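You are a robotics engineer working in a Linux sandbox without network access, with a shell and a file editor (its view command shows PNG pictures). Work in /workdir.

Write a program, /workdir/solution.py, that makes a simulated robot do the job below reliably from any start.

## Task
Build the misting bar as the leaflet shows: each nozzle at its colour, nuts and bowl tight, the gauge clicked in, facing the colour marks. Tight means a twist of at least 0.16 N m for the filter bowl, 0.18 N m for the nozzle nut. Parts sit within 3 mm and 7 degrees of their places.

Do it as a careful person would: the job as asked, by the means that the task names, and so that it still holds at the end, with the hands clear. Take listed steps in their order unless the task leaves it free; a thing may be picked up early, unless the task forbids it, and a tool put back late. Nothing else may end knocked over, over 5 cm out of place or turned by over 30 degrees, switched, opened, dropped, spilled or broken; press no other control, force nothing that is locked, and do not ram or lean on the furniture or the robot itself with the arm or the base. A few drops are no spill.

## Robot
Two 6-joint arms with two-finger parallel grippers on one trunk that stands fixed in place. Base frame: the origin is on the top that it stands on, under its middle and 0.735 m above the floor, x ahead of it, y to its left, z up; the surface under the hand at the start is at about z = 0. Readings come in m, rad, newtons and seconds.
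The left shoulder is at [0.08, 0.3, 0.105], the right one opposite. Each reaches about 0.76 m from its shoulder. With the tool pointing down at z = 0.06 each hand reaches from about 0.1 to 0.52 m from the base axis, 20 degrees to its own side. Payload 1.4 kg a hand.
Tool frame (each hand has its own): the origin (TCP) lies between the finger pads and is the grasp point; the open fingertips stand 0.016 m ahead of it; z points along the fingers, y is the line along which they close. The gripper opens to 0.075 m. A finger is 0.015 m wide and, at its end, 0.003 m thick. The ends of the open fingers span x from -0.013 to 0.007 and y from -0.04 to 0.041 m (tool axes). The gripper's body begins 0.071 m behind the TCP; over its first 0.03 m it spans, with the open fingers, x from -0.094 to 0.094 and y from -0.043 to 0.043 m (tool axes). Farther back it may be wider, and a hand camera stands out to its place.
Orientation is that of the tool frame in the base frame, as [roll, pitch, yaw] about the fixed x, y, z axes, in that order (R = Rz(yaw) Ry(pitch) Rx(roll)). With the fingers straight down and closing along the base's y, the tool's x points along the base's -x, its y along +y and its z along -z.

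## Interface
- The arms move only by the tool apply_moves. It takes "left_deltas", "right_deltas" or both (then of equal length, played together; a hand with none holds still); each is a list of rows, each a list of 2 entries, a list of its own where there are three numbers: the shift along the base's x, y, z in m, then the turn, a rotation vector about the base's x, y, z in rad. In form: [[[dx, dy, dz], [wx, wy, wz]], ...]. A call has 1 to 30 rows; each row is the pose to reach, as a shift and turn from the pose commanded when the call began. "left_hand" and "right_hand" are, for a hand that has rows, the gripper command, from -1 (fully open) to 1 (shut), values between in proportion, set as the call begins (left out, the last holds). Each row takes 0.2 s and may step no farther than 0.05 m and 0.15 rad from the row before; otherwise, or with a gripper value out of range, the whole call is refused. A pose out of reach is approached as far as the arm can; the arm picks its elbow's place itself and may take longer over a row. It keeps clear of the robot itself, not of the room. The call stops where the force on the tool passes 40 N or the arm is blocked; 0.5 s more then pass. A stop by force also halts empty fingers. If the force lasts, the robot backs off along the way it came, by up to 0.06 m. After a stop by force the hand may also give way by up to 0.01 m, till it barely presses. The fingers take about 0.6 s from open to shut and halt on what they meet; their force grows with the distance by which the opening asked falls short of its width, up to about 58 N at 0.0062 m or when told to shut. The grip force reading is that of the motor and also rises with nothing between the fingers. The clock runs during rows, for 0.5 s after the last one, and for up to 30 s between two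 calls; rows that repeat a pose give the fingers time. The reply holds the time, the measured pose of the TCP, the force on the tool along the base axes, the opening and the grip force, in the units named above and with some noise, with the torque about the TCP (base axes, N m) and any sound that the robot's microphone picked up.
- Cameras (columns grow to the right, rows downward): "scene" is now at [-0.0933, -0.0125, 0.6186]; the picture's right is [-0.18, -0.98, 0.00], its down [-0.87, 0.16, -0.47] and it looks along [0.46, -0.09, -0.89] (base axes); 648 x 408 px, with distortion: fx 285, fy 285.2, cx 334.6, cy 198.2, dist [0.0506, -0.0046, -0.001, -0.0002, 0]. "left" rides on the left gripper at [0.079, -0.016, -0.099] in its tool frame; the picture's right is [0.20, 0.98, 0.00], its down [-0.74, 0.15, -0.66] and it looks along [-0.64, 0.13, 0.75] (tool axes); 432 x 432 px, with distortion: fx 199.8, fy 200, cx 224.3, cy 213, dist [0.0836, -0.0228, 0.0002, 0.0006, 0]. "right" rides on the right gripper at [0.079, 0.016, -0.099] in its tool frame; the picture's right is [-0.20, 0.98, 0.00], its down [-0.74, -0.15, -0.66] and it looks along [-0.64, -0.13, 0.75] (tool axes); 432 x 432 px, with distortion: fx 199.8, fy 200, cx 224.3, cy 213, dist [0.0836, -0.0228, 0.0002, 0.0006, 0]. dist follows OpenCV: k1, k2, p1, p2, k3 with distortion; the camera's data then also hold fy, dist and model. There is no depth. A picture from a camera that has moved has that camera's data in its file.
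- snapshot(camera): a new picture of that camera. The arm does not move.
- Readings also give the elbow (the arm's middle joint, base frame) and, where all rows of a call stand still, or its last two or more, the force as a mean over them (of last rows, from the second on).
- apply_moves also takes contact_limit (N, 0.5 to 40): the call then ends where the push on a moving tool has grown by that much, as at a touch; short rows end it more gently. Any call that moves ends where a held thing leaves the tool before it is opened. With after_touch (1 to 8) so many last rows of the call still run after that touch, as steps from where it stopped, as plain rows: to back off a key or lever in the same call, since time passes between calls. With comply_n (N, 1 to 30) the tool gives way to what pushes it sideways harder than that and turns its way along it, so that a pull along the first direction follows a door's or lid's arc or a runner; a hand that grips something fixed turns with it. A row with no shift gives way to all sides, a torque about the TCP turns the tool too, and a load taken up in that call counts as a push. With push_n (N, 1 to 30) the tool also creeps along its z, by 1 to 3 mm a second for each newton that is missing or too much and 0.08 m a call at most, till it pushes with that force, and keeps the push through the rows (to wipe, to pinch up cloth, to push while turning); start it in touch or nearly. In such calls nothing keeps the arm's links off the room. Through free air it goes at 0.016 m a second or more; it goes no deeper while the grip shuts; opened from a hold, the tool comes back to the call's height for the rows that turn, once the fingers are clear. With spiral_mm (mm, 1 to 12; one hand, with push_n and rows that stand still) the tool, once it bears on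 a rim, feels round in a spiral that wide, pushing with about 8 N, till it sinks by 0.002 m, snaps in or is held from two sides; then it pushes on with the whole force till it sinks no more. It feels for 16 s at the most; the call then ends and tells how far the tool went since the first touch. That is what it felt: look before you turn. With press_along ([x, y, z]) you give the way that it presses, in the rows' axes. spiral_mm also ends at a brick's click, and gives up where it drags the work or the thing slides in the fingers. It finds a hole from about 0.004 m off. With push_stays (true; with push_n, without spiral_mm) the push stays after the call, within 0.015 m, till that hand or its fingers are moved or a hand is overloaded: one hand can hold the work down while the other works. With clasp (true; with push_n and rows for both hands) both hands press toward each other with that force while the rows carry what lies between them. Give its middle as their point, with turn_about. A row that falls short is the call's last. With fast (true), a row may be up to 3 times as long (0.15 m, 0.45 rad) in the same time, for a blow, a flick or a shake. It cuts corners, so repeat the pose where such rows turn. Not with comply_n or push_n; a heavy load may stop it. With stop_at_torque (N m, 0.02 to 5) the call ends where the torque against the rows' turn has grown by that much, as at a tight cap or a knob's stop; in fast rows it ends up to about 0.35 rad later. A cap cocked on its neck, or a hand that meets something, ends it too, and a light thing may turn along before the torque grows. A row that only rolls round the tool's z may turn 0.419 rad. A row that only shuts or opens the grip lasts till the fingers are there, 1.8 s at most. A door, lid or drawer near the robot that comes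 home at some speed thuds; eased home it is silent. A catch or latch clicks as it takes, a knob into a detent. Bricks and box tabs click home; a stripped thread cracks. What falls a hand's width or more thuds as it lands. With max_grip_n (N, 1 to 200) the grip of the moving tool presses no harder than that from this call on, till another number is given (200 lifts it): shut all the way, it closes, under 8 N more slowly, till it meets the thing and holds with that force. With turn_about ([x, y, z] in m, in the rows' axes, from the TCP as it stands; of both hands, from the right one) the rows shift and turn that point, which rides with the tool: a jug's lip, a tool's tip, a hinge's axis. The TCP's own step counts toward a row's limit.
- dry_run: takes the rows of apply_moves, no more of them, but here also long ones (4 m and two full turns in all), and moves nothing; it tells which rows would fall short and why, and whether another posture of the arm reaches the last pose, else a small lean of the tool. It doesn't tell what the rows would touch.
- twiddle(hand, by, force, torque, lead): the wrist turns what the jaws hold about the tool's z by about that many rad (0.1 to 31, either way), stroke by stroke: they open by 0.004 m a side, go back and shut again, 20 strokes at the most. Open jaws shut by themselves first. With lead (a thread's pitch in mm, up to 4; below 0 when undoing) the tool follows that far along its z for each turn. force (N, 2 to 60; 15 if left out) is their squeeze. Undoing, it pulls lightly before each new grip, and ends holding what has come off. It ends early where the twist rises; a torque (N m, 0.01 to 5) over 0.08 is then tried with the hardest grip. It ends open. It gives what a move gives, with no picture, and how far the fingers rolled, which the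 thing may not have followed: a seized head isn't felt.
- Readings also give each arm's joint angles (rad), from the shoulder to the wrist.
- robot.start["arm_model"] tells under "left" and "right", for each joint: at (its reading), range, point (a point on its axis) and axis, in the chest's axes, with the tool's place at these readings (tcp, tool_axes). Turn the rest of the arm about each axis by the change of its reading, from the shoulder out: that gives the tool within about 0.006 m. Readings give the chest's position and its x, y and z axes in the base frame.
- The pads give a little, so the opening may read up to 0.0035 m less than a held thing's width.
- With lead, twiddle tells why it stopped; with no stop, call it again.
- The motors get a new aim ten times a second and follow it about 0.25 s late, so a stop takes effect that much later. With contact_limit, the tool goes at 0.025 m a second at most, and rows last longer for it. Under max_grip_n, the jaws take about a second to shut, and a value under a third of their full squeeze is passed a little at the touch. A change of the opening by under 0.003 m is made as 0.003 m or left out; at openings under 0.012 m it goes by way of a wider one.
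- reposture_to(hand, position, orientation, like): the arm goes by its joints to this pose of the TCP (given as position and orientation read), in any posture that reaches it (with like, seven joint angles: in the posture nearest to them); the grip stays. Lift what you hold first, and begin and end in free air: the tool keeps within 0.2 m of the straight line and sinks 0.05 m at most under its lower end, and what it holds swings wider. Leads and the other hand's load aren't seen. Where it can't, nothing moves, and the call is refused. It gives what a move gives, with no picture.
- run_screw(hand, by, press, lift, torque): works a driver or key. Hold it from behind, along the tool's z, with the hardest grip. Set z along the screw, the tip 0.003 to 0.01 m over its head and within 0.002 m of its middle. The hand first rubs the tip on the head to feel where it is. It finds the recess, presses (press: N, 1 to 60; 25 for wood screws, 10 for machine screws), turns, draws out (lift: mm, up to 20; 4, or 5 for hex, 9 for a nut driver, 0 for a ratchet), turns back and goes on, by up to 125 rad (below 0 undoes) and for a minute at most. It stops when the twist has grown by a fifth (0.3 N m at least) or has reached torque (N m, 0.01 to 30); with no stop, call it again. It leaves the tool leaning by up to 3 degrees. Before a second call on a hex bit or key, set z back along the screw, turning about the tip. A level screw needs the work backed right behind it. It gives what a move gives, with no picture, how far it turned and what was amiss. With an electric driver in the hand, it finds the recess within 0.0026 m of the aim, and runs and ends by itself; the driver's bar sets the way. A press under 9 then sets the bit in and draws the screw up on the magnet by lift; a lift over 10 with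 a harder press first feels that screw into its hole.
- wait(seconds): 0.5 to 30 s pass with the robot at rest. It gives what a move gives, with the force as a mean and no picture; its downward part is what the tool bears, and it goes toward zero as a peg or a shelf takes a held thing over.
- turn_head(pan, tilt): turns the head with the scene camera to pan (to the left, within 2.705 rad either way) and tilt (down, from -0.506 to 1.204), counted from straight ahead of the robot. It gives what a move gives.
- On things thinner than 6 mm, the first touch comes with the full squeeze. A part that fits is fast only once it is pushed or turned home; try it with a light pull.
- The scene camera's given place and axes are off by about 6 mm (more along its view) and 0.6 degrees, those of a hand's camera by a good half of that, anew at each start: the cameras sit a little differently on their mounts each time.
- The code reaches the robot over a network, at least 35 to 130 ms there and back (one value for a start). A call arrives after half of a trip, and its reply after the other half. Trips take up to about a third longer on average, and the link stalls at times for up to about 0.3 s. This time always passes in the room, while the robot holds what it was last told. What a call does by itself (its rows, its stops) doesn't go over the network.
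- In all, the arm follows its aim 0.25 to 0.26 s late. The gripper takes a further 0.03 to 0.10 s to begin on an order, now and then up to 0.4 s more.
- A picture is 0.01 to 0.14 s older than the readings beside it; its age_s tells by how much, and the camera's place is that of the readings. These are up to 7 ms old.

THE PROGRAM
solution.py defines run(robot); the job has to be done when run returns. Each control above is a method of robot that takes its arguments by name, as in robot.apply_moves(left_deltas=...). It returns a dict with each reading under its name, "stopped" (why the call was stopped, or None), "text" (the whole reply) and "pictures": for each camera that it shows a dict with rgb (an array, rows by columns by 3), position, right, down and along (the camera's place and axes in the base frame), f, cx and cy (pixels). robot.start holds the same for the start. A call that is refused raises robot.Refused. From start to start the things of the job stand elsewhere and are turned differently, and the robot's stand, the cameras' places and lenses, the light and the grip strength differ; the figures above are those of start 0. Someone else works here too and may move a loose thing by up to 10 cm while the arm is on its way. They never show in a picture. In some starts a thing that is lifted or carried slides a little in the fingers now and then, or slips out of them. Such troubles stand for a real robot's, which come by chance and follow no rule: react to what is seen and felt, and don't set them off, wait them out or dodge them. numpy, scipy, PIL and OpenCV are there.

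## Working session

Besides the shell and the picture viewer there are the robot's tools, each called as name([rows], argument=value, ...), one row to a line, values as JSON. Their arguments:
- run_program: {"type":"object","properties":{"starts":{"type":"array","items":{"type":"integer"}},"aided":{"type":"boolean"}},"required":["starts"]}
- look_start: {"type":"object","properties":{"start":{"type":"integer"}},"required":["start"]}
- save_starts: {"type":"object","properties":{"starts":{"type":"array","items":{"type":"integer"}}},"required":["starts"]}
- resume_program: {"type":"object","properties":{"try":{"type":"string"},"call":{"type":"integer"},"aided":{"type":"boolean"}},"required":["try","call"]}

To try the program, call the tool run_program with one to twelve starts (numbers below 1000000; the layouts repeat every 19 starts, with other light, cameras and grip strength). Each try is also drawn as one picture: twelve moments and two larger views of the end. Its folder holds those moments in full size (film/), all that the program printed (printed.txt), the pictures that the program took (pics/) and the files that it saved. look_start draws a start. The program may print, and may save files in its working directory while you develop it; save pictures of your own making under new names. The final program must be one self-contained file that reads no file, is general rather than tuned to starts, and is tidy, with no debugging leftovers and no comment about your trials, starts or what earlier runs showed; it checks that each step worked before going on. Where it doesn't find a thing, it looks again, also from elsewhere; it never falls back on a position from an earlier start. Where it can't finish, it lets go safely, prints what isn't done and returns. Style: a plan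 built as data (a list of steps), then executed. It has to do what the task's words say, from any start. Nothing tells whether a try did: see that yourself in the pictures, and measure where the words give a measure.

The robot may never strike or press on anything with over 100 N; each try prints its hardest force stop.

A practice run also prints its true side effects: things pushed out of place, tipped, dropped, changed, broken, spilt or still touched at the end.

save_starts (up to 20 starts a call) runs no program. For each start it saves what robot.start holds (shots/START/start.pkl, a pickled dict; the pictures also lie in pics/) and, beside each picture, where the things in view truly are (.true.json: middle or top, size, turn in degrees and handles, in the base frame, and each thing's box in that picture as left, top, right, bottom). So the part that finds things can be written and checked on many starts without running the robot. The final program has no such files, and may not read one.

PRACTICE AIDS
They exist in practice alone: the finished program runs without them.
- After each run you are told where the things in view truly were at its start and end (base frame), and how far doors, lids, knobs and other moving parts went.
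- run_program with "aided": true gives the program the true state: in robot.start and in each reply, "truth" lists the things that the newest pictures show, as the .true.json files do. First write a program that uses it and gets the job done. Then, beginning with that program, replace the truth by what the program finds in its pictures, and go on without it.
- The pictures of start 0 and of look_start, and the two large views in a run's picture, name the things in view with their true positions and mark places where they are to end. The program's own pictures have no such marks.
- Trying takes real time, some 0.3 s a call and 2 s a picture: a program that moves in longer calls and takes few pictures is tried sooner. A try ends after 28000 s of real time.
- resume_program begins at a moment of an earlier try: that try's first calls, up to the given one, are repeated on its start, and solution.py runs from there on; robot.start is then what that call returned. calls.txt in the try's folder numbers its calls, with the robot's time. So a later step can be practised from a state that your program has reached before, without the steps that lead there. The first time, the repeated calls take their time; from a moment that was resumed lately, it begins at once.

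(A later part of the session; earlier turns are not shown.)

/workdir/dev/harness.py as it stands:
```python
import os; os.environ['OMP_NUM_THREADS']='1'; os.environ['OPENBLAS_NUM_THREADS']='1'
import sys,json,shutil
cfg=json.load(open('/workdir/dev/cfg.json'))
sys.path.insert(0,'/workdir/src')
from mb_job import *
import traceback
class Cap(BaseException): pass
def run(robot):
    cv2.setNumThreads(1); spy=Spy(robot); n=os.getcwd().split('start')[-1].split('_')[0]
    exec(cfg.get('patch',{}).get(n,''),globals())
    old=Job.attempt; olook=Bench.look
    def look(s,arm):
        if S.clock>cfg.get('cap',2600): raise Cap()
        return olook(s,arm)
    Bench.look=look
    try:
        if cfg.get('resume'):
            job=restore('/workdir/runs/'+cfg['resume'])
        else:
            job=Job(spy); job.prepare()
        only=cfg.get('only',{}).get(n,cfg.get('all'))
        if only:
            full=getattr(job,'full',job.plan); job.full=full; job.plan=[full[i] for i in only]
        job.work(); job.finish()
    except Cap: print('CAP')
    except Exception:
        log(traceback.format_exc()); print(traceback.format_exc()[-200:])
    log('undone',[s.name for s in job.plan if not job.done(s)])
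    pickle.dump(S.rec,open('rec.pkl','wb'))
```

```bash
cd /workdir; cp -r src old/src_ctx13a; cp solution.py old/solution_v2.py; grep -c "# dev" solution.py; grep -n "open(\|pickle\|log(\|shot(" solution.py | grep -v snapshot | head
```

```text
0
864:        colour = np.log(sum(view.sample(self.uv + stride * np.array(e)) for e in
891:        return np.clip(np.log(ratio) / 2.5, -1, 1) * self.seen
1767:    red, blue = np.log(pixels[:, 0] / pixels[:, 1]), np.log(pixels[:, 1] / pixels[:, 2])
```

run_program(starts=[100,107])

```text
start 100: the program ran to its end; ended at 1775 s after 906 calls; force stops 0; side effects: none; picture: runs/022_start100/film.png
truly, at the start (base frame, m): filter screen middle [0.194, 0.062, 0.036], turned 171.0 degrees; thimble strainer middle [0.34, 0.153, 0.02], turned -60.0 degrees; thimble strainer middle [0.412, 0.215, 0.02], turned 158.0 degrees; yellow mist nozzle middle [0.269, -0.283, 0.025], turned -57.0 degrees; thimble strainer middle [0.176, 0.175, 0.011], turned -115.0 degrees; thimble strainer middle [0.206, 0.116, 0.02], turned -128.0 degrees; blue mist nozzle middle [0.219, -0.322, 0.025], turned -119.0 degrees; filter bowl middle [0.37, 0.277, 0.033], turned 175.0 degrees; pressure gauge middle [0.49, 0.241, 0.019], turned 22.0 degrees; nozzle nut middle [0.285, -0.358, 0.02], turned -108.0 degrees; nozzle nut middle [0.299, -0.461, 0.02], turned 41.0 degrees; nozzle nut middle [0.454, -0.329, 0.02], turned 167.0 degrees; nozzle nut middle [0.402, -0.389, 0.02], turned 16.0 degrees; misting bar middle [0.37, -0.066, 0.044], turned -90.0 degrees; misting bar work board middle [0.355, -0.07, 0.015], turned -90.0 degrees; misting bar leaflet middle [0.637, -0.07, 0.133], turned -90.0 degrees
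truly, at the end (base frame, m): filter screen middle [0.375, 0.07, 0.095], turned 177.0 degrees; red mist nozzle middle [0.374, -0.059, 0.095], turned -55.0 degrees; yellow mist nozzle middle [0.375, -0.114, 0.095], turned -56.0 degrees; green mist nozzle middle [0.374, -0.171, 0.095], turned -57.0 degrees; blue mist nozzle middle [0.374, -0.227, 0.095], turned -120.0 degrees; filter bowl middle [0.375, 0.069, 0.099], turned 148.0 degrees; pressure gauge middle [0.375, 0.001, 0.095], turned -90.0 degrees; nozzle nut middle [0.375, -0.115, 0.079], turned 79.0 degrees; nozzle nut middle [0.375, -0.227, 0.079], turned -141.0 degrees; nozzle nut middle [0.375, -0.059, 0.079], turned -16.0 degrees; nozzle nut middle [0.375, -0.171, 0.079], turned -171.0 degrees
bowl screwed over the screen: the bowl is not where it was
strainer in the red port: the strainer is not where it was
gauge clicked in, facing the marks: the gauge does not go in
The misting bar is built.

start 107: the program ran to its end; ended at 1645 s after 801 calls; force stops 0; side effects: none; picture: runs/022_start107/film.png
truly, at the start (base frame, m): filter screen middle [0.306, 0.21, 0.036], turned -109.0 degrees; thimble strainer middle [0.29, 0.291, 0.02], turned -116.0 degrees; red mist nozzle middle [0.245, -0.345, 0.033], turned -90.0 degrees; thimble strainer middle [0.354, 0.226, 0.02], turned -97.0 degrees; yellow mist nozzle middle [0.272, -0.262, 0.025], turned -169.0 degrees; thimble strainer middle [0.203, 0.339, 0.02], turned 119.0 degrees; green mist nozzle middle [0.267, -0.424, 0.025], turned 167.0 degrees; thimble strainer middle [0.182, 0.222, 0.01], turned -59.0 degrees; blue mist nozzle middle [0.325, -0.287, 0.025], turned -155.0 degrees; filter bowl middle [0.306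, 0.351, 0.033], turned -40.0 degrees; pressure gauge middle [0.459, 0.294, 0.019], turned 67.0 degrees; nozzle nut middle [0.344, -0.242, 0.02], turned 120.0 degrees; nozzle nut middle [0.343, -0.405, 0.02], turned 27.0 degrees; nozzle nut middle [0.408, -0.315, 0.02], turned 163.0 degrees; nozzle nut middle [0.42, -0.425, 0.02], turned -75.0 degrees; yellow t-shirt middle [0.337, -0.561, 0.031], its own corners (two of the hem, then the upper outer ends) [[0.348, -0.593, 0.009], [0.355, -0.567, 0.001], [0.423, -0.503, 0.001], [0.237, -0.588, 0.002]], the middle of its top edge [0.32, -0.517, 0.002], 21% lying open
truly, at the end (base frame, m): filter screen middle [0.375, 0.12, 0.095], turned -114.0 degrees; red mist nozzle middle [0.375, -0.008, 0.095], turned -51.0 degrees; yellow mist nozzle middle [0.374, -0.065, 0.095], turned -148.0 degrees; green mist nozzle middle [0.374, -0.12, 0.095], turned -158.0 degrees; blue mist nozzle middle [0.374, -0.176, 0.095], turned -152.0 degrees; filter bowl middle [0.375, 0.12, 0.099], turned 50.0 degrees; pressure gauge middle [0.375, 0.052, 0.095], turned -89.0 degrees; nozzle nut middle [0.375, -0.008, 0.079], turned -94.0 degrees; nozzle nut middle [0.375, -0.12, 0.079], turned -157.0 degrees; nozzle nut middle [0.375, -0.064, 0.079], turned -9.0 degrees; nozzle nut middle [0.375, -0.176, 0.079], turned 102.0 degrees
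The misting bar is built.
```

```bash
cd /workdir; ls runs | tail -4; ls runs/022_start100; cat runs/022_start100/printed.txt; cmp solution.py old/solution_v2.py && echo same
```

```text
021_start95
021_start98
022_start100
022_start107
calls.txt
film
film.png
pics
printed.txt
solution.py
bowl screwed over the screen: the bowl is not where it was
strainer in the red port: the strainer is not where it was
gauge clicked in, facing the marks: the gauge does not go in
The misting bar is built.
same
```

View /workdir/runs/022_start100/film.png

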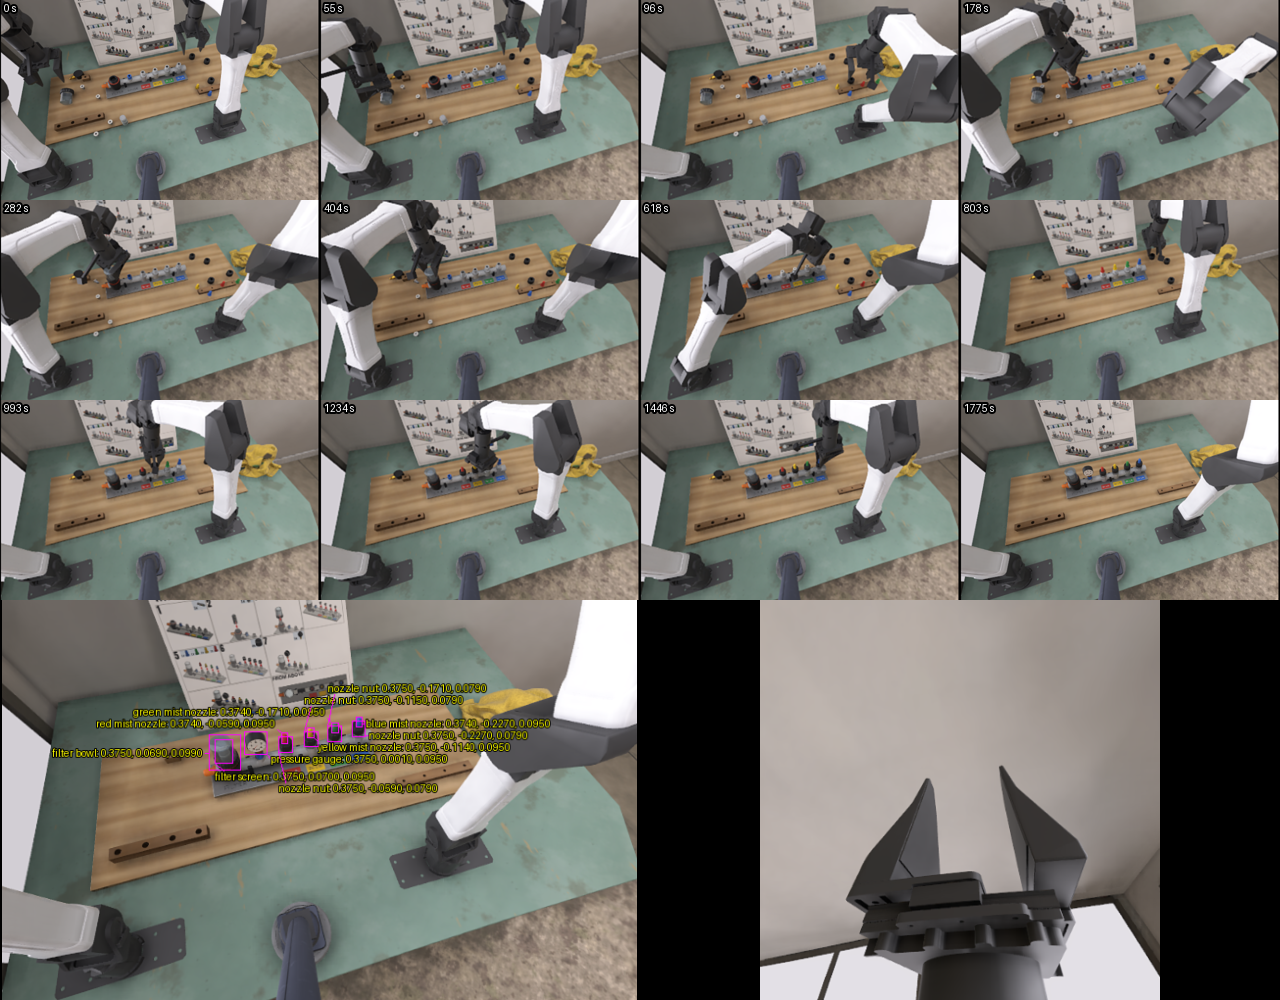

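run_program(starts=[101,102,103,104,105,106,108,109])

```text
start 101: the program ran to its end; ended at 1623 s after 796 calls; force stops 0; side effects: none; picture: runs/023_start101/film.png
truly, at the start (base frame, m): filter screen middle [0.01, 0.543, 0.027], turned 74.0 degrees; red mist nozzle middle [0.246, -0.075, 0.025], turned 59.0 degrees; thimble strainer middle [0.158, 0.565, 0.02], turned -123.0 degrees; yellow mist nozzle middle [0.217, 0.003, 0.025], turned -55.0 degrees; thimble strainer middle [0.146, 0.45, 0.02], turned -101.0 degrees; green mist nozzle middle [0.244, -0.168, 0.025], turned -48.0 degrees; thimble strainer middle [0.103, 0.44, 0.011], turned 2.0 degrees; blue mist nozzle middle [0.195, -0.045, 0.033], turned -90.0 degrees; filter bowl middle [0.266, 0.55, 0.033], turned 0.0 degrees; pressure gauge middle [0.366, 0.515, 0.019], turned 62.0 degrees; nozzle nut middle [0.305, -0.035, 0.02], turned -90.0 degrees; nozzle nut middle [0.287, -0.168, 0.02], turned -83.0 degrees; nozzle nut middle [0.362, -0.001, 0.02], turned -95.0 degrees; nozzle nut middle [0.403, -0.14, 0.02], turned -169.0 degrees; misting bar middle [0.32, 0.234, 0.044], turned -90.0 degrees; yellow t-shirt middle [0.287, -0.311, 0.031], its own corners (two of the hem, then the upper outer ends) [[0.298, -0.343, 0.009], [0.305, -0.317, 0.001], [0.373, -0.253, 0.001], [0.187, -0.338, 0.002]], the middle of its top edge [0.27, -0.267, 0.002], 21% lying open
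truly, at the end (base frame, m): filter screen middle [0.325, 0.369, 0.095], turned 29.0 degrees; red mist nozzle middle [0.324, 0.242, 0.095], turned 78.0 degrees; yellow mist nozzle middle [0.324, 0.186, 0.095], turned -58.0 degrees; green mist nozzle middle [0.325, 0.13, 0.095], turned -42.0 degrees; blue mist nozzle middle [0.325, 0.073, 0.095], turned -85.0 degrees; filter bowl middle [0.325, 0.369, 0.099], turned 142.0 degrees; pressure gauge middle [0.325, 0.301, 0.095], turned -91.0 degrees; nozzle nut middle [0.324, 0.185, 0.079], turned 84.0 degrees; nozzle nut middle [0.324, 0.073, 0.079], turned 90.0 degrees; nozzle nut middle [0.325, 0.241, 0.079], turned 70.0 degrees; nozzle nut middle [0.324, 0.129, 0.079], turned 31.0 degrees
The misting bar is built.

start 102: the program ran to its end; ended at 1487 s after 712 calls; force stops 0; side effects: none; picture: runs/023_start102/film.png
truly, at the start (base frame, m): filter screen middle [0.34, 0.188, 0.036], turned -79.0 degrees; thimble strainer middle [0.275, 0.115, 0.02], turned 136.0 degrees; red mist nozzle middle [0.245, -0.445, 0.033], turned -90.0 degrees; thimble strainer middle [0.242, 0.068, 0.02], turned 136.0 degrees; yellow mist nozzle middle [0.28, -0.341, 0.025], turned 93.0 degrees; thimble strainer middle [0.167, 0.055, 0.011], turned 176.0 degrees; green mist nozzle middle [0.293, -0.49, 0.025], turned 32.0 degrees; thimble strainer middle [0.205, 0.232, 0.02], turned 75.0 degrees; blue mist nozzle middle [0.275, -0.407, 0.025], turned -75.0 degrees; filter bowl middle [0.395, 0.24, 0.039], turned -90.0 degrees; pressure gauge middle [0.501, 0.187, 0.019], turned -71.0 degrees; nozzle nut middle [0.37, -0.364, 0.02], turned 87.0 degrees; nozzle nut middle [0.312, -0.537,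 0.02], turned -167.0 degrees; nozzle nut middle [0.462, -0.415, 0.02], turned -172.0 degrees; nozzle nut middle [0.465, -0.527, 0.02], turned 20.0 degrees; yellow t-shirt middle [0.337, -0.661, 0.031], its own corners (two of the hem, then the upper outer ends) [[0.348, -0.693, 0.009], [0.355, -0.667, 0.001], [0.423, -0.603, 0.001], [0.237, -0.688, 0.002]], the middle of its top edge [0.32, -0.617, 0.002], 21% lying open
truly, at the end (base frame, m): filter screen middle [0.374, 0.02, 0.095], turned -80.0 degrees; red mist nozzle middle [0.375, -0.108, 0.095], turned -49.0 degrees; yellow mist nozzle middle [0.374, -0.164, 0.095], turned 98.0 degrees; green mist nozzle middle [0.374, -0.22, 0.095], turned 46.0 degrees; blue mist nozzle middle [0.375, -0.276, 0.095], turned -72.0 degrees; filter bowl middle [0.375, 0.02, 0.099], turned -95.0 degrees; pressure gauge middle [0.375, -0.048, 0.095], turned -89.0 degrees; nozzle nut middle [0.375, -0.108, 0.079], turned -83.0 degrees; nozzle nut middle [0.375, -0.22, 0.079], turned 13.0 degrees; nozzle nut middle [0.375, -0.164, 0.079], turned 3.0 degrees; nozzle nut middle [0.375, -0.276, 0.079], turned -160.0 degrees
nut screwed over the green nozzle: the nut is not where it was
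The misting bar is built.

start 103: the program ran to its end; ended at 1677 s after 809 calls; force stops 0; side effects: none; picture: runs/023_start103/film.png
truly, at the start (base frame, m): filter screen middle [0.412, 0.226, 0.036], turned 50.0 degrees; thimble strainer middle [0.238, 0.123, 0.02], turned -15.0 degrees; red mist nozzle middle [0.245, -0.345, 0.033], turned -90.0 degrees; thimble strainer middle [0.184, 0.237, 0.01], turned -109.0 degrees; yellow mist nozzle middle [0.245, -0.245, 0.033], turned -90.0 degrees; thimble strainer middle [0.147, 0.277, 0.011], turned -86.0 degrees; green mist nozzle middle [0.245, -0.395, 0.033], turned -90.0 degrees; thimble strainer middle [0.227, 0.306, 0.023], turned -1.0 degrees; blue mist nozzle middle [0.245, -0.295, 0.033], turned -90.0 degrees; filter bowl middle [0.417, 0.336, 0.033], turned -40.0 degrees; pressure gauge middle [0.485, 0.3, 0.019], turned 103.0 degrees; nozzle nut middle [0.288, -0.241, 0.02], turned 42.0 degrees; nozzle nut middle [0.325, -0.402, 0.02], turned 20.0 degrees; nozzle nut middle [0.417, -0.319, 0.02], turned 169.0 degrees; nozzle nut middle [0.393, -0.376, 0.02], turned -38.0 degrees; yellow t-shirt middle [0.337, -0.561, 0.031], its own corners (two of the hem, then the upper outer ends) [[0.348, -0.593, 0.009], [0.355, -0.567, 0.001], [0.423, -0.503, 0.001], [0.237, -0.588, 0.002]], the middle of its top edge [0.32, -0.517, 0.002], 21% lying open
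truly, at the end (base frame, m): filter screen middle [0.374, 0.119, 0.095], turned 51.0 degrees; red mist nozzle middle [0.375, -0.008, 0.095], turned -49.0 degrees; yellow mist nozzle middle [0.375, -0.065, 0.095], turned -74.0 degrees; green mist nozzle middle [0.375, -0.121, 0.095], turned -57.0 degrees; blue mist nozzle middle [0.374, -0.176, 0.095], turned -88.0 degrees; filter bowl middle [0.375, 0.12, 0.099], turned 65.0 degrees; pressure gauge middle [0.375, 0.052, 0.095], turned -91.0 degrees; nozzle nut middle [0.375, -0.008, 0.079], turned -145.0 degrees; nozzle nut middle [0.375, -0.176, 0.079], turned -151.0 degrees; nozzle nut middle [0.375, -0.064, 0.079], turned -12.0 degrees; nozzle nut middle [0.375, -0.12, 0.079], turned 144.0 degrees
strainer in the green port: the strainer is not where it was
The misting bar is built.

start 104: the program ran to its end; ended at 1762 s after 821 calls; force stops 0; side effects: none; picture: runs/023_start104/film.png
truly, at the start (base frame, m): filter screen middle [0.314, 0.222, 0.036], turned -121.0 degrees; thimble strainer middle [0.263, 0.065, 0.02], turned 48.0 degrees; red mist nozzle middle [0.298, -0.464, 0.025], turned -110.0 degrees; thimble strainer middle [0.267, 0.137, 0.02], turned -116.0 degrees; yellow mist nozzle middle [0.282, -0.369, 0.025], turned -83.0 degrees; thimble strainer middle [0.149, 0.047, 0.011], turned -98.0 degrees; green mist nozzle middle [0.207, -0.505, 0.016], turned -118.0 degrees; thimble strainer middle [0.195, 0.167, 0.02], turned -176.0 degrees; blue mist nozzle middle [0.245, -0.395, 0.033], turned -90.0 degrees; filter bowl middle [0.395, 0.24, 0.039], turned -90.0 degrees; pressure gauge middle [0.419, 0.18, 0.019], turned -62.0 degrees; nozzle nut middle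 [0.331, -0.377, 0.02], turned 100.0 degrees; nozzle nut middle [0.367, -0.534, 0.02], turned -60.0 degrees; nozzle nut middle [0.51, -0.419, 0.02], turned 93.0 degrees; nozzle nut middle [0.417, -0.541, 0.02], turned 180.0 degrees; yellow t-shirt middle [0.337, -0.661, 0.031], its own corners (two of the hem, then the upper outer ends) [[0.348, -0.693, 0.009], [0.355, -0.667, 0.001], [0.423, -0.603, 0.001], [0.237, -0.688, 0.002]], the middle of its top edge [0.32, -0.617, 0.002], 21% lying open
truly, at the end (base frame, m): filter screen middle [0.375, 0.02, 0.095], turned -130.0 degrees; red mist nozzle middle [0.374, -0.109, 0.095], turned -79.0 degrees; yellow mist nozzle middle [0.374, -0.165, 0.095], turned -84.0 degrees; green mist nozzle middle [0.374, -0.221, 0.095], turned 151.0 degrees; blue mist nozzle middle [0.374, -0.276, 0.095], turned -84.0 degrees; filter bowl middle [0.375, 0.019, 0.099], turned -106.0 degrees; pressure gauge middle [0.375, -0.049, 0.095], turned -90.0 degrees; nozzle nut middle [0.375, -0.109, 0.079], turned -67.0 degrees; nozzle nut middle [0.374, -0.221, 0.079], turned 110.0 degrees; nozzle nut middle [0.374, -0.165, 0.079], turned -87.0 degrees; nozzle nut middle [0.374, -0.277, 0.079], turned -9.0 degrees
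green nozzle on its strainer: the fingers missed the green nozzle
The misting bar is built.

start 105: the program ran to its end; ended at 1728 s after 858 calls; force stops 0; side effects: none; picture: runs/023_start105/film.png
truly, at the start (base frame, m): filter screen middle [0.274, 0.129, 0.036], turned 33.0 degrees; thimble strainer middle [0.363, 0.11, 0.02], turned 1.0 degrees; thimble strainer middle [0.172, 0.166, 0.011], turned -175.0 degrees; yellow mist nozzle middle [0.273, -0.342, 0.016], turned -115.0 degrees; thimble strainer middle [0.299, 0.039, 0.02], turned -98.0 degrees; green mist nozzle middle [0.226, -0.533, 0.025], turned -149.0 degrees; thimble strainer middle [0.238, 0.046, 0.02], turned 76.0 degrees; blue mist nozzle middle [0.279, -0.407, 0.025], turned 107.0 degrees; filter bowl middle [0.378, 0.202, 0.033], turned -92.0 degrees; pressure gauge middle [0.438, 0.172, 0.019], turned 177.0 degrees; nozzle nut middle [0.311, -0.342, 0.02], turned -114.0 degrees; nozzle nut middle [0.38, -0.516, 0.02], turned -45.0 degrees; nozzle nut middle [0.463, -0.37, 0.02], turned -91.0 degrees; nozzle nut middle [0.48, -0.426, 0.02], turned -155.0 degrees; misting bar middle [0.37, -0.116, 0.044], turned -90.0 degrees; misting bar work board middle [0.355, -0.12, 0.015], turned -90.0 degrees
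truly, at the end (base frame, m): filter screen middle [0.375, 0.019, 0.095], turned 28.0 degrees; red mist nozzle middle [0.375, -0.109, 0.095], turned 100.0 degrees; yellow mist nozzle middle [0.375, -0.165, 0.095], turned 2.0 degrees; green mist nozzle middle [0.374, -0.221, 0.095], turned -106.0 degrees; blue mist nozzle middle [0.375, -0.277, 0.095], turned 107.0 degrees; filter bowl middle [0.375, 0.02, 0.099], turned 94.0 degrees; pressure gauge middle [0.375, -0.048, 0.095], turned -90.0 degrees; nozzle nut middle [0.375, -0.108, 0.079], turned 83.0 degrees; nozzle nut middle [0.375, -0.276, 0.079], turned 126.0 degrees; nozzle nut middle [0.375, -0.164, 0.079], turned 73.0 degrees; nozzle nut middle [0.375, -0.22, 0.079], turned 12.0 degrees
The misting bar is built.

start 106: the program ran to its end; ended at 1627 s after 801 calls; force stops 0; side effects: none; picture: runs/023_start106/film.png
truly, at the start (base frame, m): filter screen middle [0.365, 0.121, 0.036], turned 12.0 degrees; thimble strainer middle [0.293, 0.047, 0.02], turned 100.0 degrees; red mist nozzle middle [0.335, -0.431, 0.025], turned 149.0 degrees; thimble strainer middle [0.296, 0.083, 0.02], turned 65.0 degrees; yellow mist nozzle middle [0.292, -0.35, 0.025], turned 175.0 degrees; thimble strainer middle [0.205, 0.115, 0.02], turned 92.0 degrees; green mist nozzle middle [0.219, -0.479, 0.025], turned 14.0 degrees; thimble strainer middle [0.163, 0.19, 0.011], turned -153.0 degrees; blue mist nozzle middle [0.245, -0.395, 0.033], turned -90.0 degrees; filter bowl middle [0.351, 0.236, 0.033], turned 162.0 degrees; pressure gauge middle [0.435, 0.123, 0.019], turned -125.0 degrees; nozzle nut middle [0.355, -0.385, 0.02], turned -90.0 degrees; nozzle nut middle [0.376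, -0.495, 0.02], turned 3.0 degrees; nozzle nut middle [0.452, -0.344, 0.02], turned -99.0 degrees; nozzle nut middle [0.508, -0.502, 0.02], turned -134.0 degrees; yellow t-shirt middle [0.337, -0.661, 0.031], its own corners (two of the hem, then the upper outer ends) [[0.348, -0.693, 0.009], [0.355, -0.667, 0.001], [0.423, -0.603, 0.001], [0.237, -0.688, 0.002]], the middle of its top edge [0.32, -0.617, 0.002], 21% lying open
truly, at the end (base frame, m): filter screen middle [0.375, 0.02, 0.095], turned 17.0 degrees; red mist nozzle middle [0.374, -0.108, 0.095], turned 173.0 degrees; yellow mist nozzle middle [0.375, -0.165, 0.095], turned -178.0 degrees; green mist nozzle middle [0.375, -0.22, 0.095], turned 22.0 degrees; blue mist nozzle middle [0.374, -0.276, 0.095], turned -93.0 degrees; filter bowl middle [0.375, 0.02, 0.099], turned 106.0 degrees; pressure gauge middle [0.375, -0.048, 0.095], turned -90.0 degrees; nozzle nut middle [0.375, -0.164, 0.079], turned 92.0 degrees; nozzle nut middle [0.375, -0.22, 0.079], turned -173.0 degrees; nozzle nut middle [0.375, -0.108, 0.079], turned 68.0 degrees; nozzle nut middle [0.375, -0.276, 0.079], turned 48.0 degrees
bowl screwed over the screen: the bowl is not where it was
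The misting bar is built.

start 108: the program ran to its end; ended at 1642 s after 810 calls; force stops 0; side effects: none; picture: runs/023_start108/film.png
truly, at the start (base frame, m): filter screen middle [0.33, 0.553, 0.036], turned 59.0 degrees; thimble strainer middle [0.277, 0.393, 0.02], turned 6.0 degrees; red mist nozzle middle [0.207, -0.13, 0.016], turned 88.0 degrees; thimble strainer middle [0.167, 0.43, 0.011], turned 16.0 degrees; yellow mist nozzle middle [0.217, -0.05, 0.025], turned 38.0 degrees; thimble strainer middle [0.159, 0.56, 0.011], turned -139.0 degrees; green mist nozzle middle [0.281, -0.163, 0.025], turned 108.0 degrees; thimble strainer middle [0.15, 0.485, 0.011], turned -110.0 degrees; blue mist nozzle middle [0.245, -0.095, 0.033], turned -90.0 degrees; filter bowl middle [0.395, 0.54, 0.039], turned -90.0 degrees; pressure gauge middle [0.52, 0.503, 0.02], turned 107.0 degrees; nozzle nut middle [0.301, -0.06, 0.02], turned -95.0 degrees; nozzle nut middle [0.371, -0.229, 0.02], turned 155.0 degrees; nozzle nut middle [0.466, -0.068, 0.02], turned -25.0 degrees; nozzle nut middle [0.496, -0.129, 0.02], turned 135.0 degrees; yellow t-shirt middle [0.337, -0.361, 0.031], its own corners (two of the hem, then the upper outer ends) [[0.348, -0.393, 0.009], [0.355, -0.367, 0.001], [0.423, -0.303, 0.001], [0.237, -0.388, 0.002]], the middle of its top edge [0.32, -0.317, 0.002], 21% lying open
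truly, at the end (base frame, m): filter screen middle [0.374, 0.32, 0.095], turned 53.0 degrees; red mist nozzle middle [0.374, 0.191, 0.095], turned -136.0 degrees; yellow mist nozzle middle [0.375, 0.136, 0.095], turned 25.0 degrees; green mist nozzle middle [0.374, 0.08, 0.095], turned 112.0 degrees; blue mist nozzle middle [0.375, 0.024, 0.095], turned -82.0 degrees; filter bowl middle [0.375, 0.32, 0.099], turned -88.0 degrees; pressure gauge middle [0.375, 0.252, 0.095], turned -89.0 degrees; nozzle nut middle [0.375, 0.192, 0.079], turned 69.0 degrees; nozzle nut middle [0.375, 0.024, 0.079], turned -17.0 degrees; nozzle nut middle [0.375, 0.136, 0.079], turned 120.0 degrees; nozzle nut middle [0.375, 0.08, 0.079], turned -40.0 degrees
The misting bar is built.

start 109: the program ran to its end; ended at 2061 s after 1008 calls; force stops 0; side effects: none; picture: runs/023_start109/film.png
truly, at the start (base frame, m): filter screen middle [0.343, 0.322, 0.036], turned 133.0 degrees; thimble strainer middle [0.147, 0.293, 0.011], turned 133.0 degrees; red mist nozzle middle [0.217, -0.337, 0.025], turned -74.0 degrees; thimble strainer middle [0.278, 0.201, 0.02], turned 114.0 degrees; yellow mist nozzle middle [0.268, -0.232, 0.025], turned -83.0 degrees; thimble strainer middle [0.402, 0.336, 0.02], turned -138.0 degrees; thimble strainer middle [0.245, 0.098, 0.02], turned -172.0 degrees; blue mist nozzle middle [0.207, -0.258, 0.016], turned 60.0 degrees; filter bowl middle [0.28, 0.366, 0.033], turned 104.0 degrees; pressure gauge middle [0.467, 0.299, 0.019], turned 63.0 degrees; nozzle nut middle [0.355, -0.249, 0.02], turned 166.0 degrees; nozzle nut middle [0.337, -0.413, 0.02], turned 63.0 degrees; nozzle nut middle [0.465, -0.264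, 0.02], turned -162.0 degrees; nozzle nut middle [0.517, -0.349, 0.02], turned 41.0 degrees; yellow t-shirt middle [0.337, -0.561, 0.031], its own corners (two of the hem, then the upper outer ends) [[0.348, -0.593, 0.009], [0.355, -0.567, 0.001], [0.423, -0.503, 0.001], [0.237, -0.588, 0.002]], the middle of its top edge [0.32, -0.517, 0.002], 21% lying open; misting bar middle [0.37, -0.016, 0.044], turned -90.0 degrees
truly, at the end (base frame, m): filter screen middle [0.374, 0.12, 0.095], turned 127.0 degrees; red mist nozzle middle [0.374, -0.009, 0.095], turned -139.0 degrees; yellow mist nozzle middle [0.374, -0.064, 0.095], turned -75.0 degrees; green mist nozzle middle [0.374, -0.12, 0.095], turned -139.0 degrees; blue mist nozzle middle [0.374, -0.177, 0.095], turned 15.0 degrees; filter bowl middle [0.375, 0.12, 0.099], turned 1.0 degrees; pressure gauge middle [0.375, 0.052, 0.095], turned -89.0 degrees; nozzle nut middle [0.374, -0.008, 0.079], turned 7.0 degrees; nozzle nut middle [0.374, -0.176, 0.079], turned -120.0 degrees; nozzle nut middle [0.374, -0.064, 0.079], turned 21.0 degrees; nozzle nut middle [0.374, -0.12, 0.079], turned -149.0 degrees
bowl screwed over the screen: no clear way for the left arm
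strainer in the red port: the strainer is not where it was
strainer in the red port: the left arm was stopped: blocked
strainer in the yellow port: the left arm was stopped: blocked
green nozzle on its strainer: the fingers missed the green nozzle
green nozzle on its strainer: the fingers missed the green nozzle
green nozzle on its strainer: the fingers missed the green nozzle
green nozzle on its strainer: the fingers missed the green nozzle
green nozzle on its strainer: the fingers missed the green nozzle
green nozzle on its strainer: the fingers missed the green nozzle
green nozzle on its strainer: the fingers missed the green nozzle
green nozzle on its strainer: the fingers missed the green nozzle
green nozzle on its strainer: the fingers missed the green nozzle
The misting bar is built.
```

```bash
cd /workdir; cmp solution.py old/solution_v2.py && echo same; cat runs/023_start109/printed.txt | uniq -c; wc -l runs/023_start109/calls.txt; head -5 runs/023_start109/calls.txt | cut -c1-200; grep -n -i "block\|stop" runs/023_start109/calls.txt | grep -v torque | cut -c1-220 | head; cat dev/pp.py
```

```text
same
      1 bowl screwed over the screen: no clear way for the left arm
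      1 strainer in the red port: the strainer is not where it was
      1 strainer in the red port: the left arm was stopped: blocked
      1 strainer in the yellow port: the left arm was stopped: blocked
      9 green nozzle on its strainer: the fingers missed the green nozzle
      1 The misting bar is built.
1008 runs/023_start109/calls.txt
1 0.1 s snapshot
2 2.2 s reposture_to
3 4.8 s apply_moves
4 4.8 s snapshot
5 8.9 s apply_moves
# contact sheet of a run's own pictures: pp.py RUN first last [cols] [size]
import sys,glob,cv2,numpy as np
r,lo,hi=sys.argv[1],int(sys.argv[2]),int(sys.argv[3]); c=int((sys.argv+[6])[4]); n=int((sys.argv+[0,250])[5] or 250) if len(sys.argv)>5 else 250
F=sorted((int(f.split('/')[-1].split('_')[0]),f) for f in glob.glob(f'/workdir/runs/*{r}/pics/*.png')); T=[]
for k,f in F:
    if lo<=k<=hi:
        im=cv2.imread(f)[::-1,::-1]; im=cv2.resize(im[60:360,60:360] if im.shape[0]==432 else im,(n,n),interpolation=cv2.INTER_AREA); cv2.putText(im,f.split('/')[-1][:5],(3,15),0,.5,(0,255,255),1,cv2.LINE_AA); T.append(im)
print(len(T)); T=T[:30]; T+=[T[0]*0]*(-len(T)%c); cv2.imwrite('/workdir/pics/v.png',np.vstack([np.hstack(T[i:i+c]) for i in range(0,len(T),c)]))
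```

View /workdir/runs/023_start109/film.png

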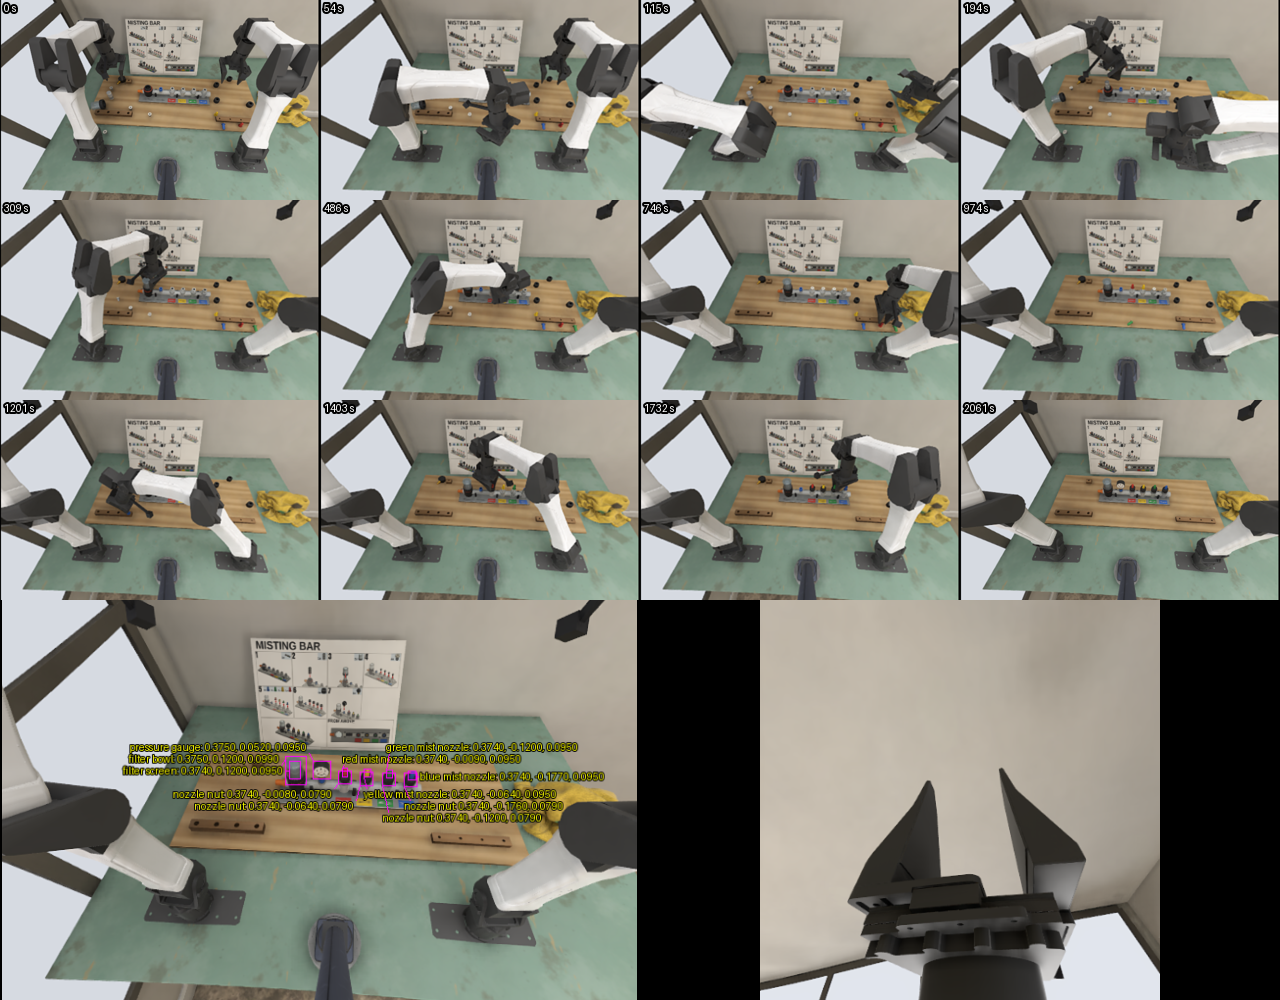

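```bash
cd /workdir; ls runs/023_start109/film; awk '{print $1,$2,$4}' runs/023_start109/calls.txt | grep -n "reposture\|turn_head\|wait" | awk '{printf "%s@%s(%s) ", $1,$2,substr($3,1,4)}' | sed 's/[0-9]*://g' | fold -w 220; echo; ls runs/023_start109/pics | grep png | tr '\n' ' ' | sed 's/.png//g; s/_left/L/g; s/_right/R/g; s/_scene/S/g' | fold -w 220
python3 - <<'E'
import glob,cv2,numpy as np
T=[]
for d in sorted(glob.glob('/workdir/runs/02[23]_start*')):
    f=sorted(glob.glob(d+'/film/*'))
    print(d[-8:],[x.split('/')[-1] for x in f[-3:]])
E
```

```text
00_0s.png
01_54s.png
02_115s.png
03_194s.png
04_309s.png
05_486s.png
06_746s.png
07_974s.png
08_1201s.png
09_1403s.png
10_1732s.png
11_2061s.png
2@2.2(repo) 32@67.2(repo) 114@251.1(wait) 193@437.0(repo) 198@460.8(repo) 240@532.5(repo) 297@616.9(repo) 724@1412.4(repo) 797@1583.3(repo) 863@1762.2(repo) 931@1931.3(repo) 944@1950.0(repo) 
000L 000R 000S 001S 004L 007L 009L 013L 016L 018L 021L 024L 026L 029L 031L 034L 037L 039L 043R 046R 048R 052R 055R 057R 060R 062R 065R 067R 070R 074R 077L 079L 088L 091L 094L 098L 1006L 1010L 1017L 1019L 1025L 1027L 1030
L 1034L 1043R 1045R 1052R 1054R 1055R 1058R 107L 110L 112L 115L 117L 119L 128L 132L 142L 144L 151L 154L 157L 159L 162L 168L 185L 188L 230L 236L 238L 243L 246L 250L 254L 257L 264L 268L 270L 280L 289L 291L 297L 299L 302L 3
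07L 310L 321L 324L 328L 336L 340R 342R 347R 349R 352R 356R 364R 366R 368R 375R 377R 385R 387R 395R 399R 402R 407R 415R 417R 419R 427R 429R 432R 438R 445R 447R 450R 456R 458R 461R 467R 469R 471R 475R 478R 487L 489L 501R 5
03R 512L 514L 524L 527L 538R 540R 551L 553L 563L 565L 574L 576L 588R 590R 598R 600R 606R 608R 611R 620R 622R 628R 630R 633R 640R 642R 644R 649R 651R 661L 663L 672L 674L 677L 684R 687R 694R 696R 699R 705R 707R 709R 714R 7
16R 719R 723R 726R 728R 741R 743R 783R 785R 791R 793R 796R 800R 803R 817R 819R 858R 860R 866R 868R 871R 874R 876R 884R 886R 926R 928R 934R 936R 939R 942R 946R 956R 958R 996L 998L start100 ['09_1234s.png', '10_1446s.png', '11_1775s.png']
start107 ['09_1182s.png', '10_1389s.png', '11_1645s.png']
start101 ['09_1133s.png', '10_1399s.png', '11_1623s.png']
start102 ['09_1135s.png', '10_1332s.png', '11_1487s.png']
start103 ['09_1169s.png', '10_1444s.png', '11_1677s.png']
start104 ['09_1229s.png', '10_1523s.png', '11_1762s.png']
start105 ['09_1256s.png', '10_1473s.png', '11_1728s.png']
start106 ['09_1158s.png', '10_1434s.png', '11_1627s.png']
start108 ['09_1178s.png', '10_1456s.png', '11_1642s.png']
start109 ['09_1403s.png', '10_1732s.png', '11_2061s.png']
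```

```bash
cd /workdir; python3 - <<'E'
import glob,cv2,numpy as np
T=[]
for d in sorted(glob.glob('/workdir/runs/02[23]_start*'),key=lambda d:d[-3:]):
    im=cv2.imread(sorted(glob.glob(d+'/film/*'))[-1]); h=cv2.cvtColor(im,cv2.COLOR_BGR2HSV)
    m=((h[...,0]>100)&(h[...,0]<125)&(h[...,1]>130)&(h[...,2]>90)); y,x=np.nonzero(m); cx,cy=int(np.median(x)),int(np.median(y))
    im=cv2.copyMakeBorder(im,200,200,200,200,0)[cy+200-55:cy+200+50,cx+200-125:cx+200+85]
    im=cv2.resize(im,None,fx=2,fy=2,interpolation=cv2.INTER_CUBIC); cv2.putText(im,d[-3:],(4,18),0,.6,(0,255,255),2); T.append(im)
T+=[T[0]*0]*(-len(T)%3); cv2.imwrite('/workdir/pics/ends.png',np.vstack([np.hstack(T[i:i+3]) for i in range(0,len(T),3)]))
E
python3 dev/pp.py 023_start109 495 680 6 210; sed -n '186,205p;232,246p' runs/023_start109/calls.txt | awk '{printf "%s@%s:%s ", $1,$2,substr($4,1,4)}'
```

```text
36
186@419.4:appl 187@420.7:appl 188@424.1:appl 189@425.3:appl 190@430.9:appl 191@432.2:appl 192@434.2:appl 193@437.0:repo 194@440.0:appl 195@440.1:snap 196@451.9:appl 197@453.2:appl 198@460.8:repo 199@463.5:appl 200@463.5:snap 201@466.9:appl 202@466.9:snap 203@470.2:appl 204@471.4:appl 205@472.7:appl 232@523.2:snap 233@524.7:appl 234@526.1:appl 235@527.2:appl 236@528.4:appl 237@529.8:appl 238@530.9:appl 239@531.7:appl 240@532.5:repo 241@536.9:appl 242@536.9:snap 243@539.2:appl 244@540.6:appl 245@541.8:appl 246@543.0:appl 
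```

View /workdir/pics/ends.png

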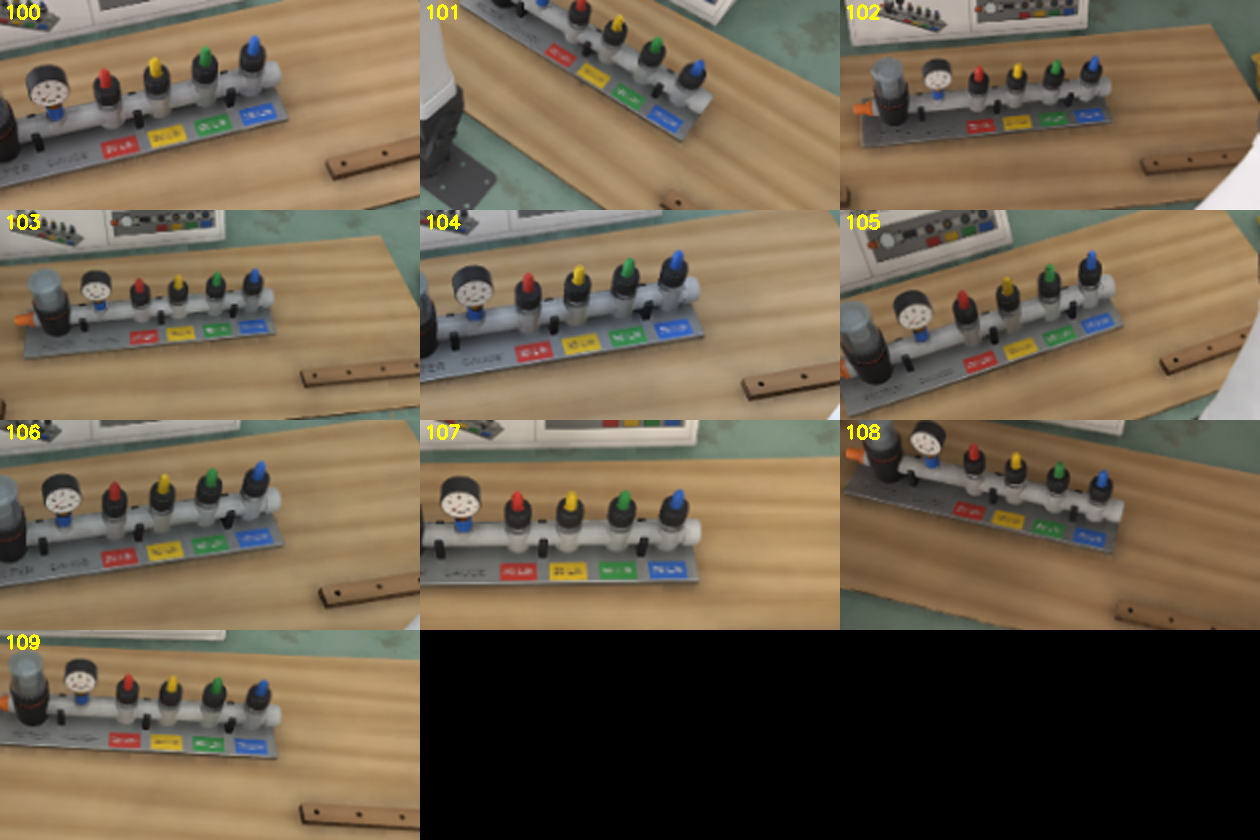

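View /workdir/pics/v.png

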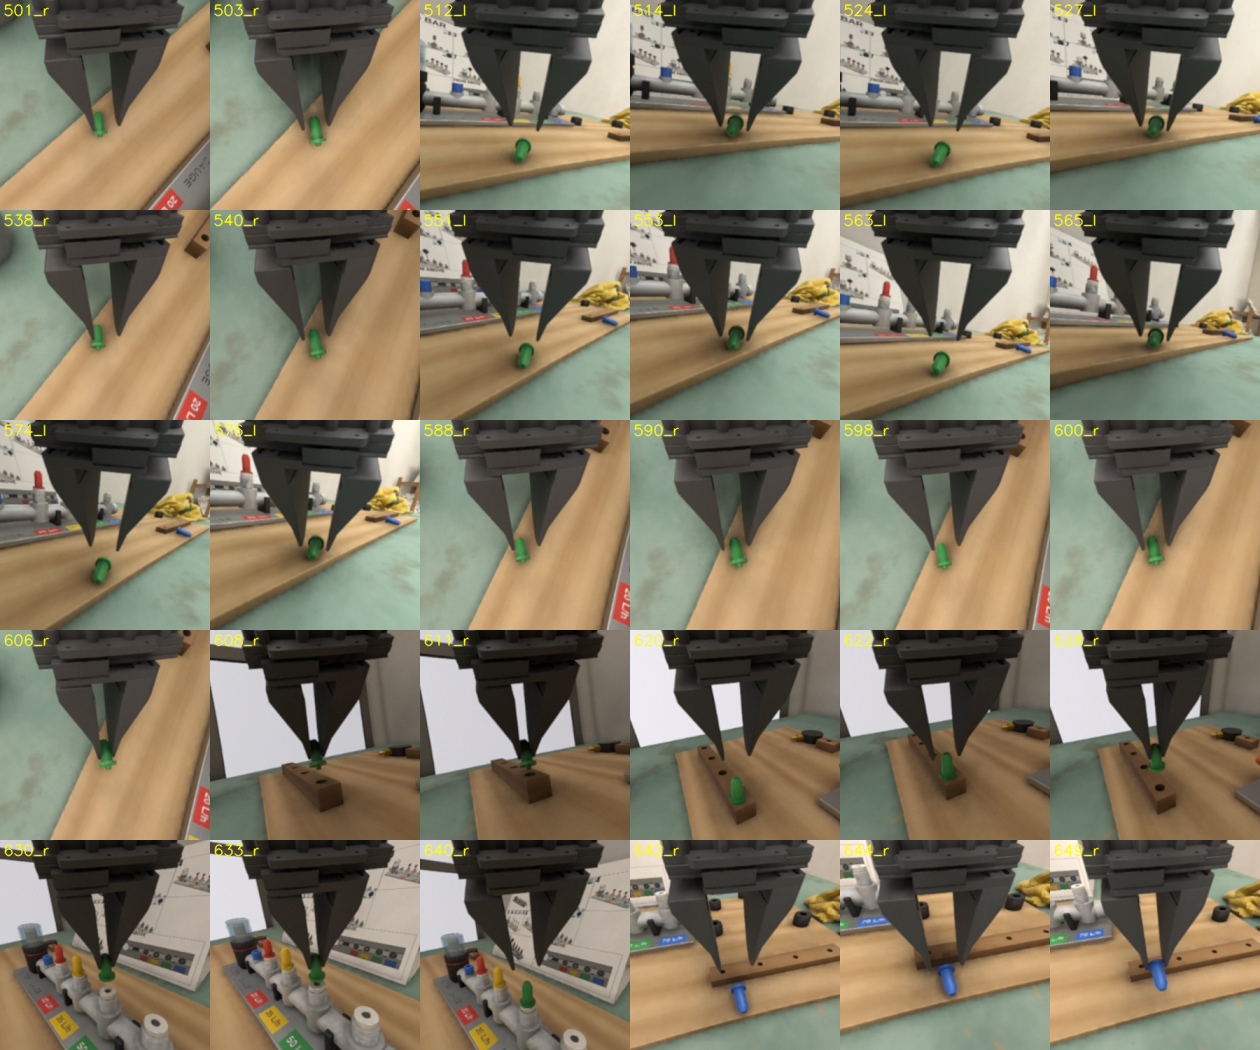

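```bash
cd /workdir; echo '{"cap":3800,"all":[0,1,2,3,4,5,6,7,8]}' > dev/cfg.json; cp dev/harness.py solution.py
```

```text
(no output)
```

run_program(starts=[109], aided=true)

```text
start 109: the program ran to its end; ended at 1057 s after 564 calls; force stops 0; side effects: none; picture: runs/024_start109/film.png
truly, at the start (base frame, m): filter screen middle [0.343, 0.322, 0.036], turned 133.0 degrees; thimble strainer middle [0.147, 0.293, 0.011], turned 133.0 degrees; red mist nozzle middle [0.217, -0.337, 0.025], turned -74.0 degrees; thimble strainer middle [0.278, 0.201, 0.02], turned 114.0 degrees; yellow mist nozzle middle [0.268, -0.232, 0.025], turned -83.0 degrees; thimble strainer middle [0.402, 0.336, 0.02], turned -138.0 degrees; thimble strainer middle [0.245, 0.098, 0.02], turned -172.0 degrees; blue mist nozzle middle [0.207, -0.258, 0.016], turned 60.0 degrees; filter bowl middle [0.28, 0.366, 0.033], turned 104.0 degrees; pressure gauge middle [0.467, 0.299, 0.019], turned 63.0 degrees; nozzle nut middle [0.355, -0.249, 0.02], turned 166.0 degrees; nozzle nut middle [0.337, -0.413, 0.02], turned 63.0 degrees; nozzle nut middle [0.465, -0.264, 0.02], turned -162.0 degrees; nozzle nut middle [0.517, -0.349, 0.02], turned 41.0 degrees; yellow t-shirt middle [0.337, -0.561, 0.031], its own corners (two of the hem, then the upper outer ends) [[0.348, -0.593, 0.009], [0.355, -0.567, 0.001], [0.423, -0.503, 0.001], [0.237, -0.588, 0.002]], the middle of its top edge [0.32, -0.517, 0.002], 21% lying open; misting bar middle [0.37, -0.016, 0.044], turned -90.0 degrees
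truly, at the end (base frame, m): filter screen middle [0.375, 0.12, 0.095], turned 129.0 degrees; red mist nozzle middle [0.374, -0.009, 0.096], turned -145.0 degrees; yellow mist nozzle middle [0.374, -0.064, 0.096], turned -76.0 degrees; thimble strainer middle [0.374, -0.008, 0.074], turned 165.0 degrees; green mist nozzle middle [0.374, -0.121, 0.096], turned -144.0 degrees; thimble strainer middle [0.374, -0.177, 0.074], turned 163.0 degrees; blue mist nozzle middle [0.207, -0.258, 0.017], turned 59.0 degrees; filter bowl middle [0.375, 0.12, 0.099], turned 101.0 degrees; pressure gauge middle [0.467, 0.299, 0.019], turned 63.0 degrees; nozzle nut middle [0.355, -0.249, 0.02], turned 166.0 degrees; nozzle nut middle [0.337, -0.413, 0.02], turned 63.0 degrees; nozzle nut middle [0.465, -0.264, 0.02], turned -162.0 degrees; nozzle nut middle [0.517, -0.349, 0.02], turned 41.0 degrees
bowl screwed over the screen: the bowl is not where it was
green nozzle on its strainer: the fingers missed the green nozzle
green nozzle on its strainer: the fingers missed the green nozzle
green nozzle on its strainer: the fingers missed the green nozzle
green nozzle on its strainer: the fingers missed the green nozzle
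green nozzle on its strainer: the fingers missed the green nozzle
green nozzle on its strainer: the fingers missed the green nozzle
green nozzle on its strainer: the fingers missed the green nozzle
green nozzle on its strainer: the fingers missed the green nozzle
The misting bar is built.
```

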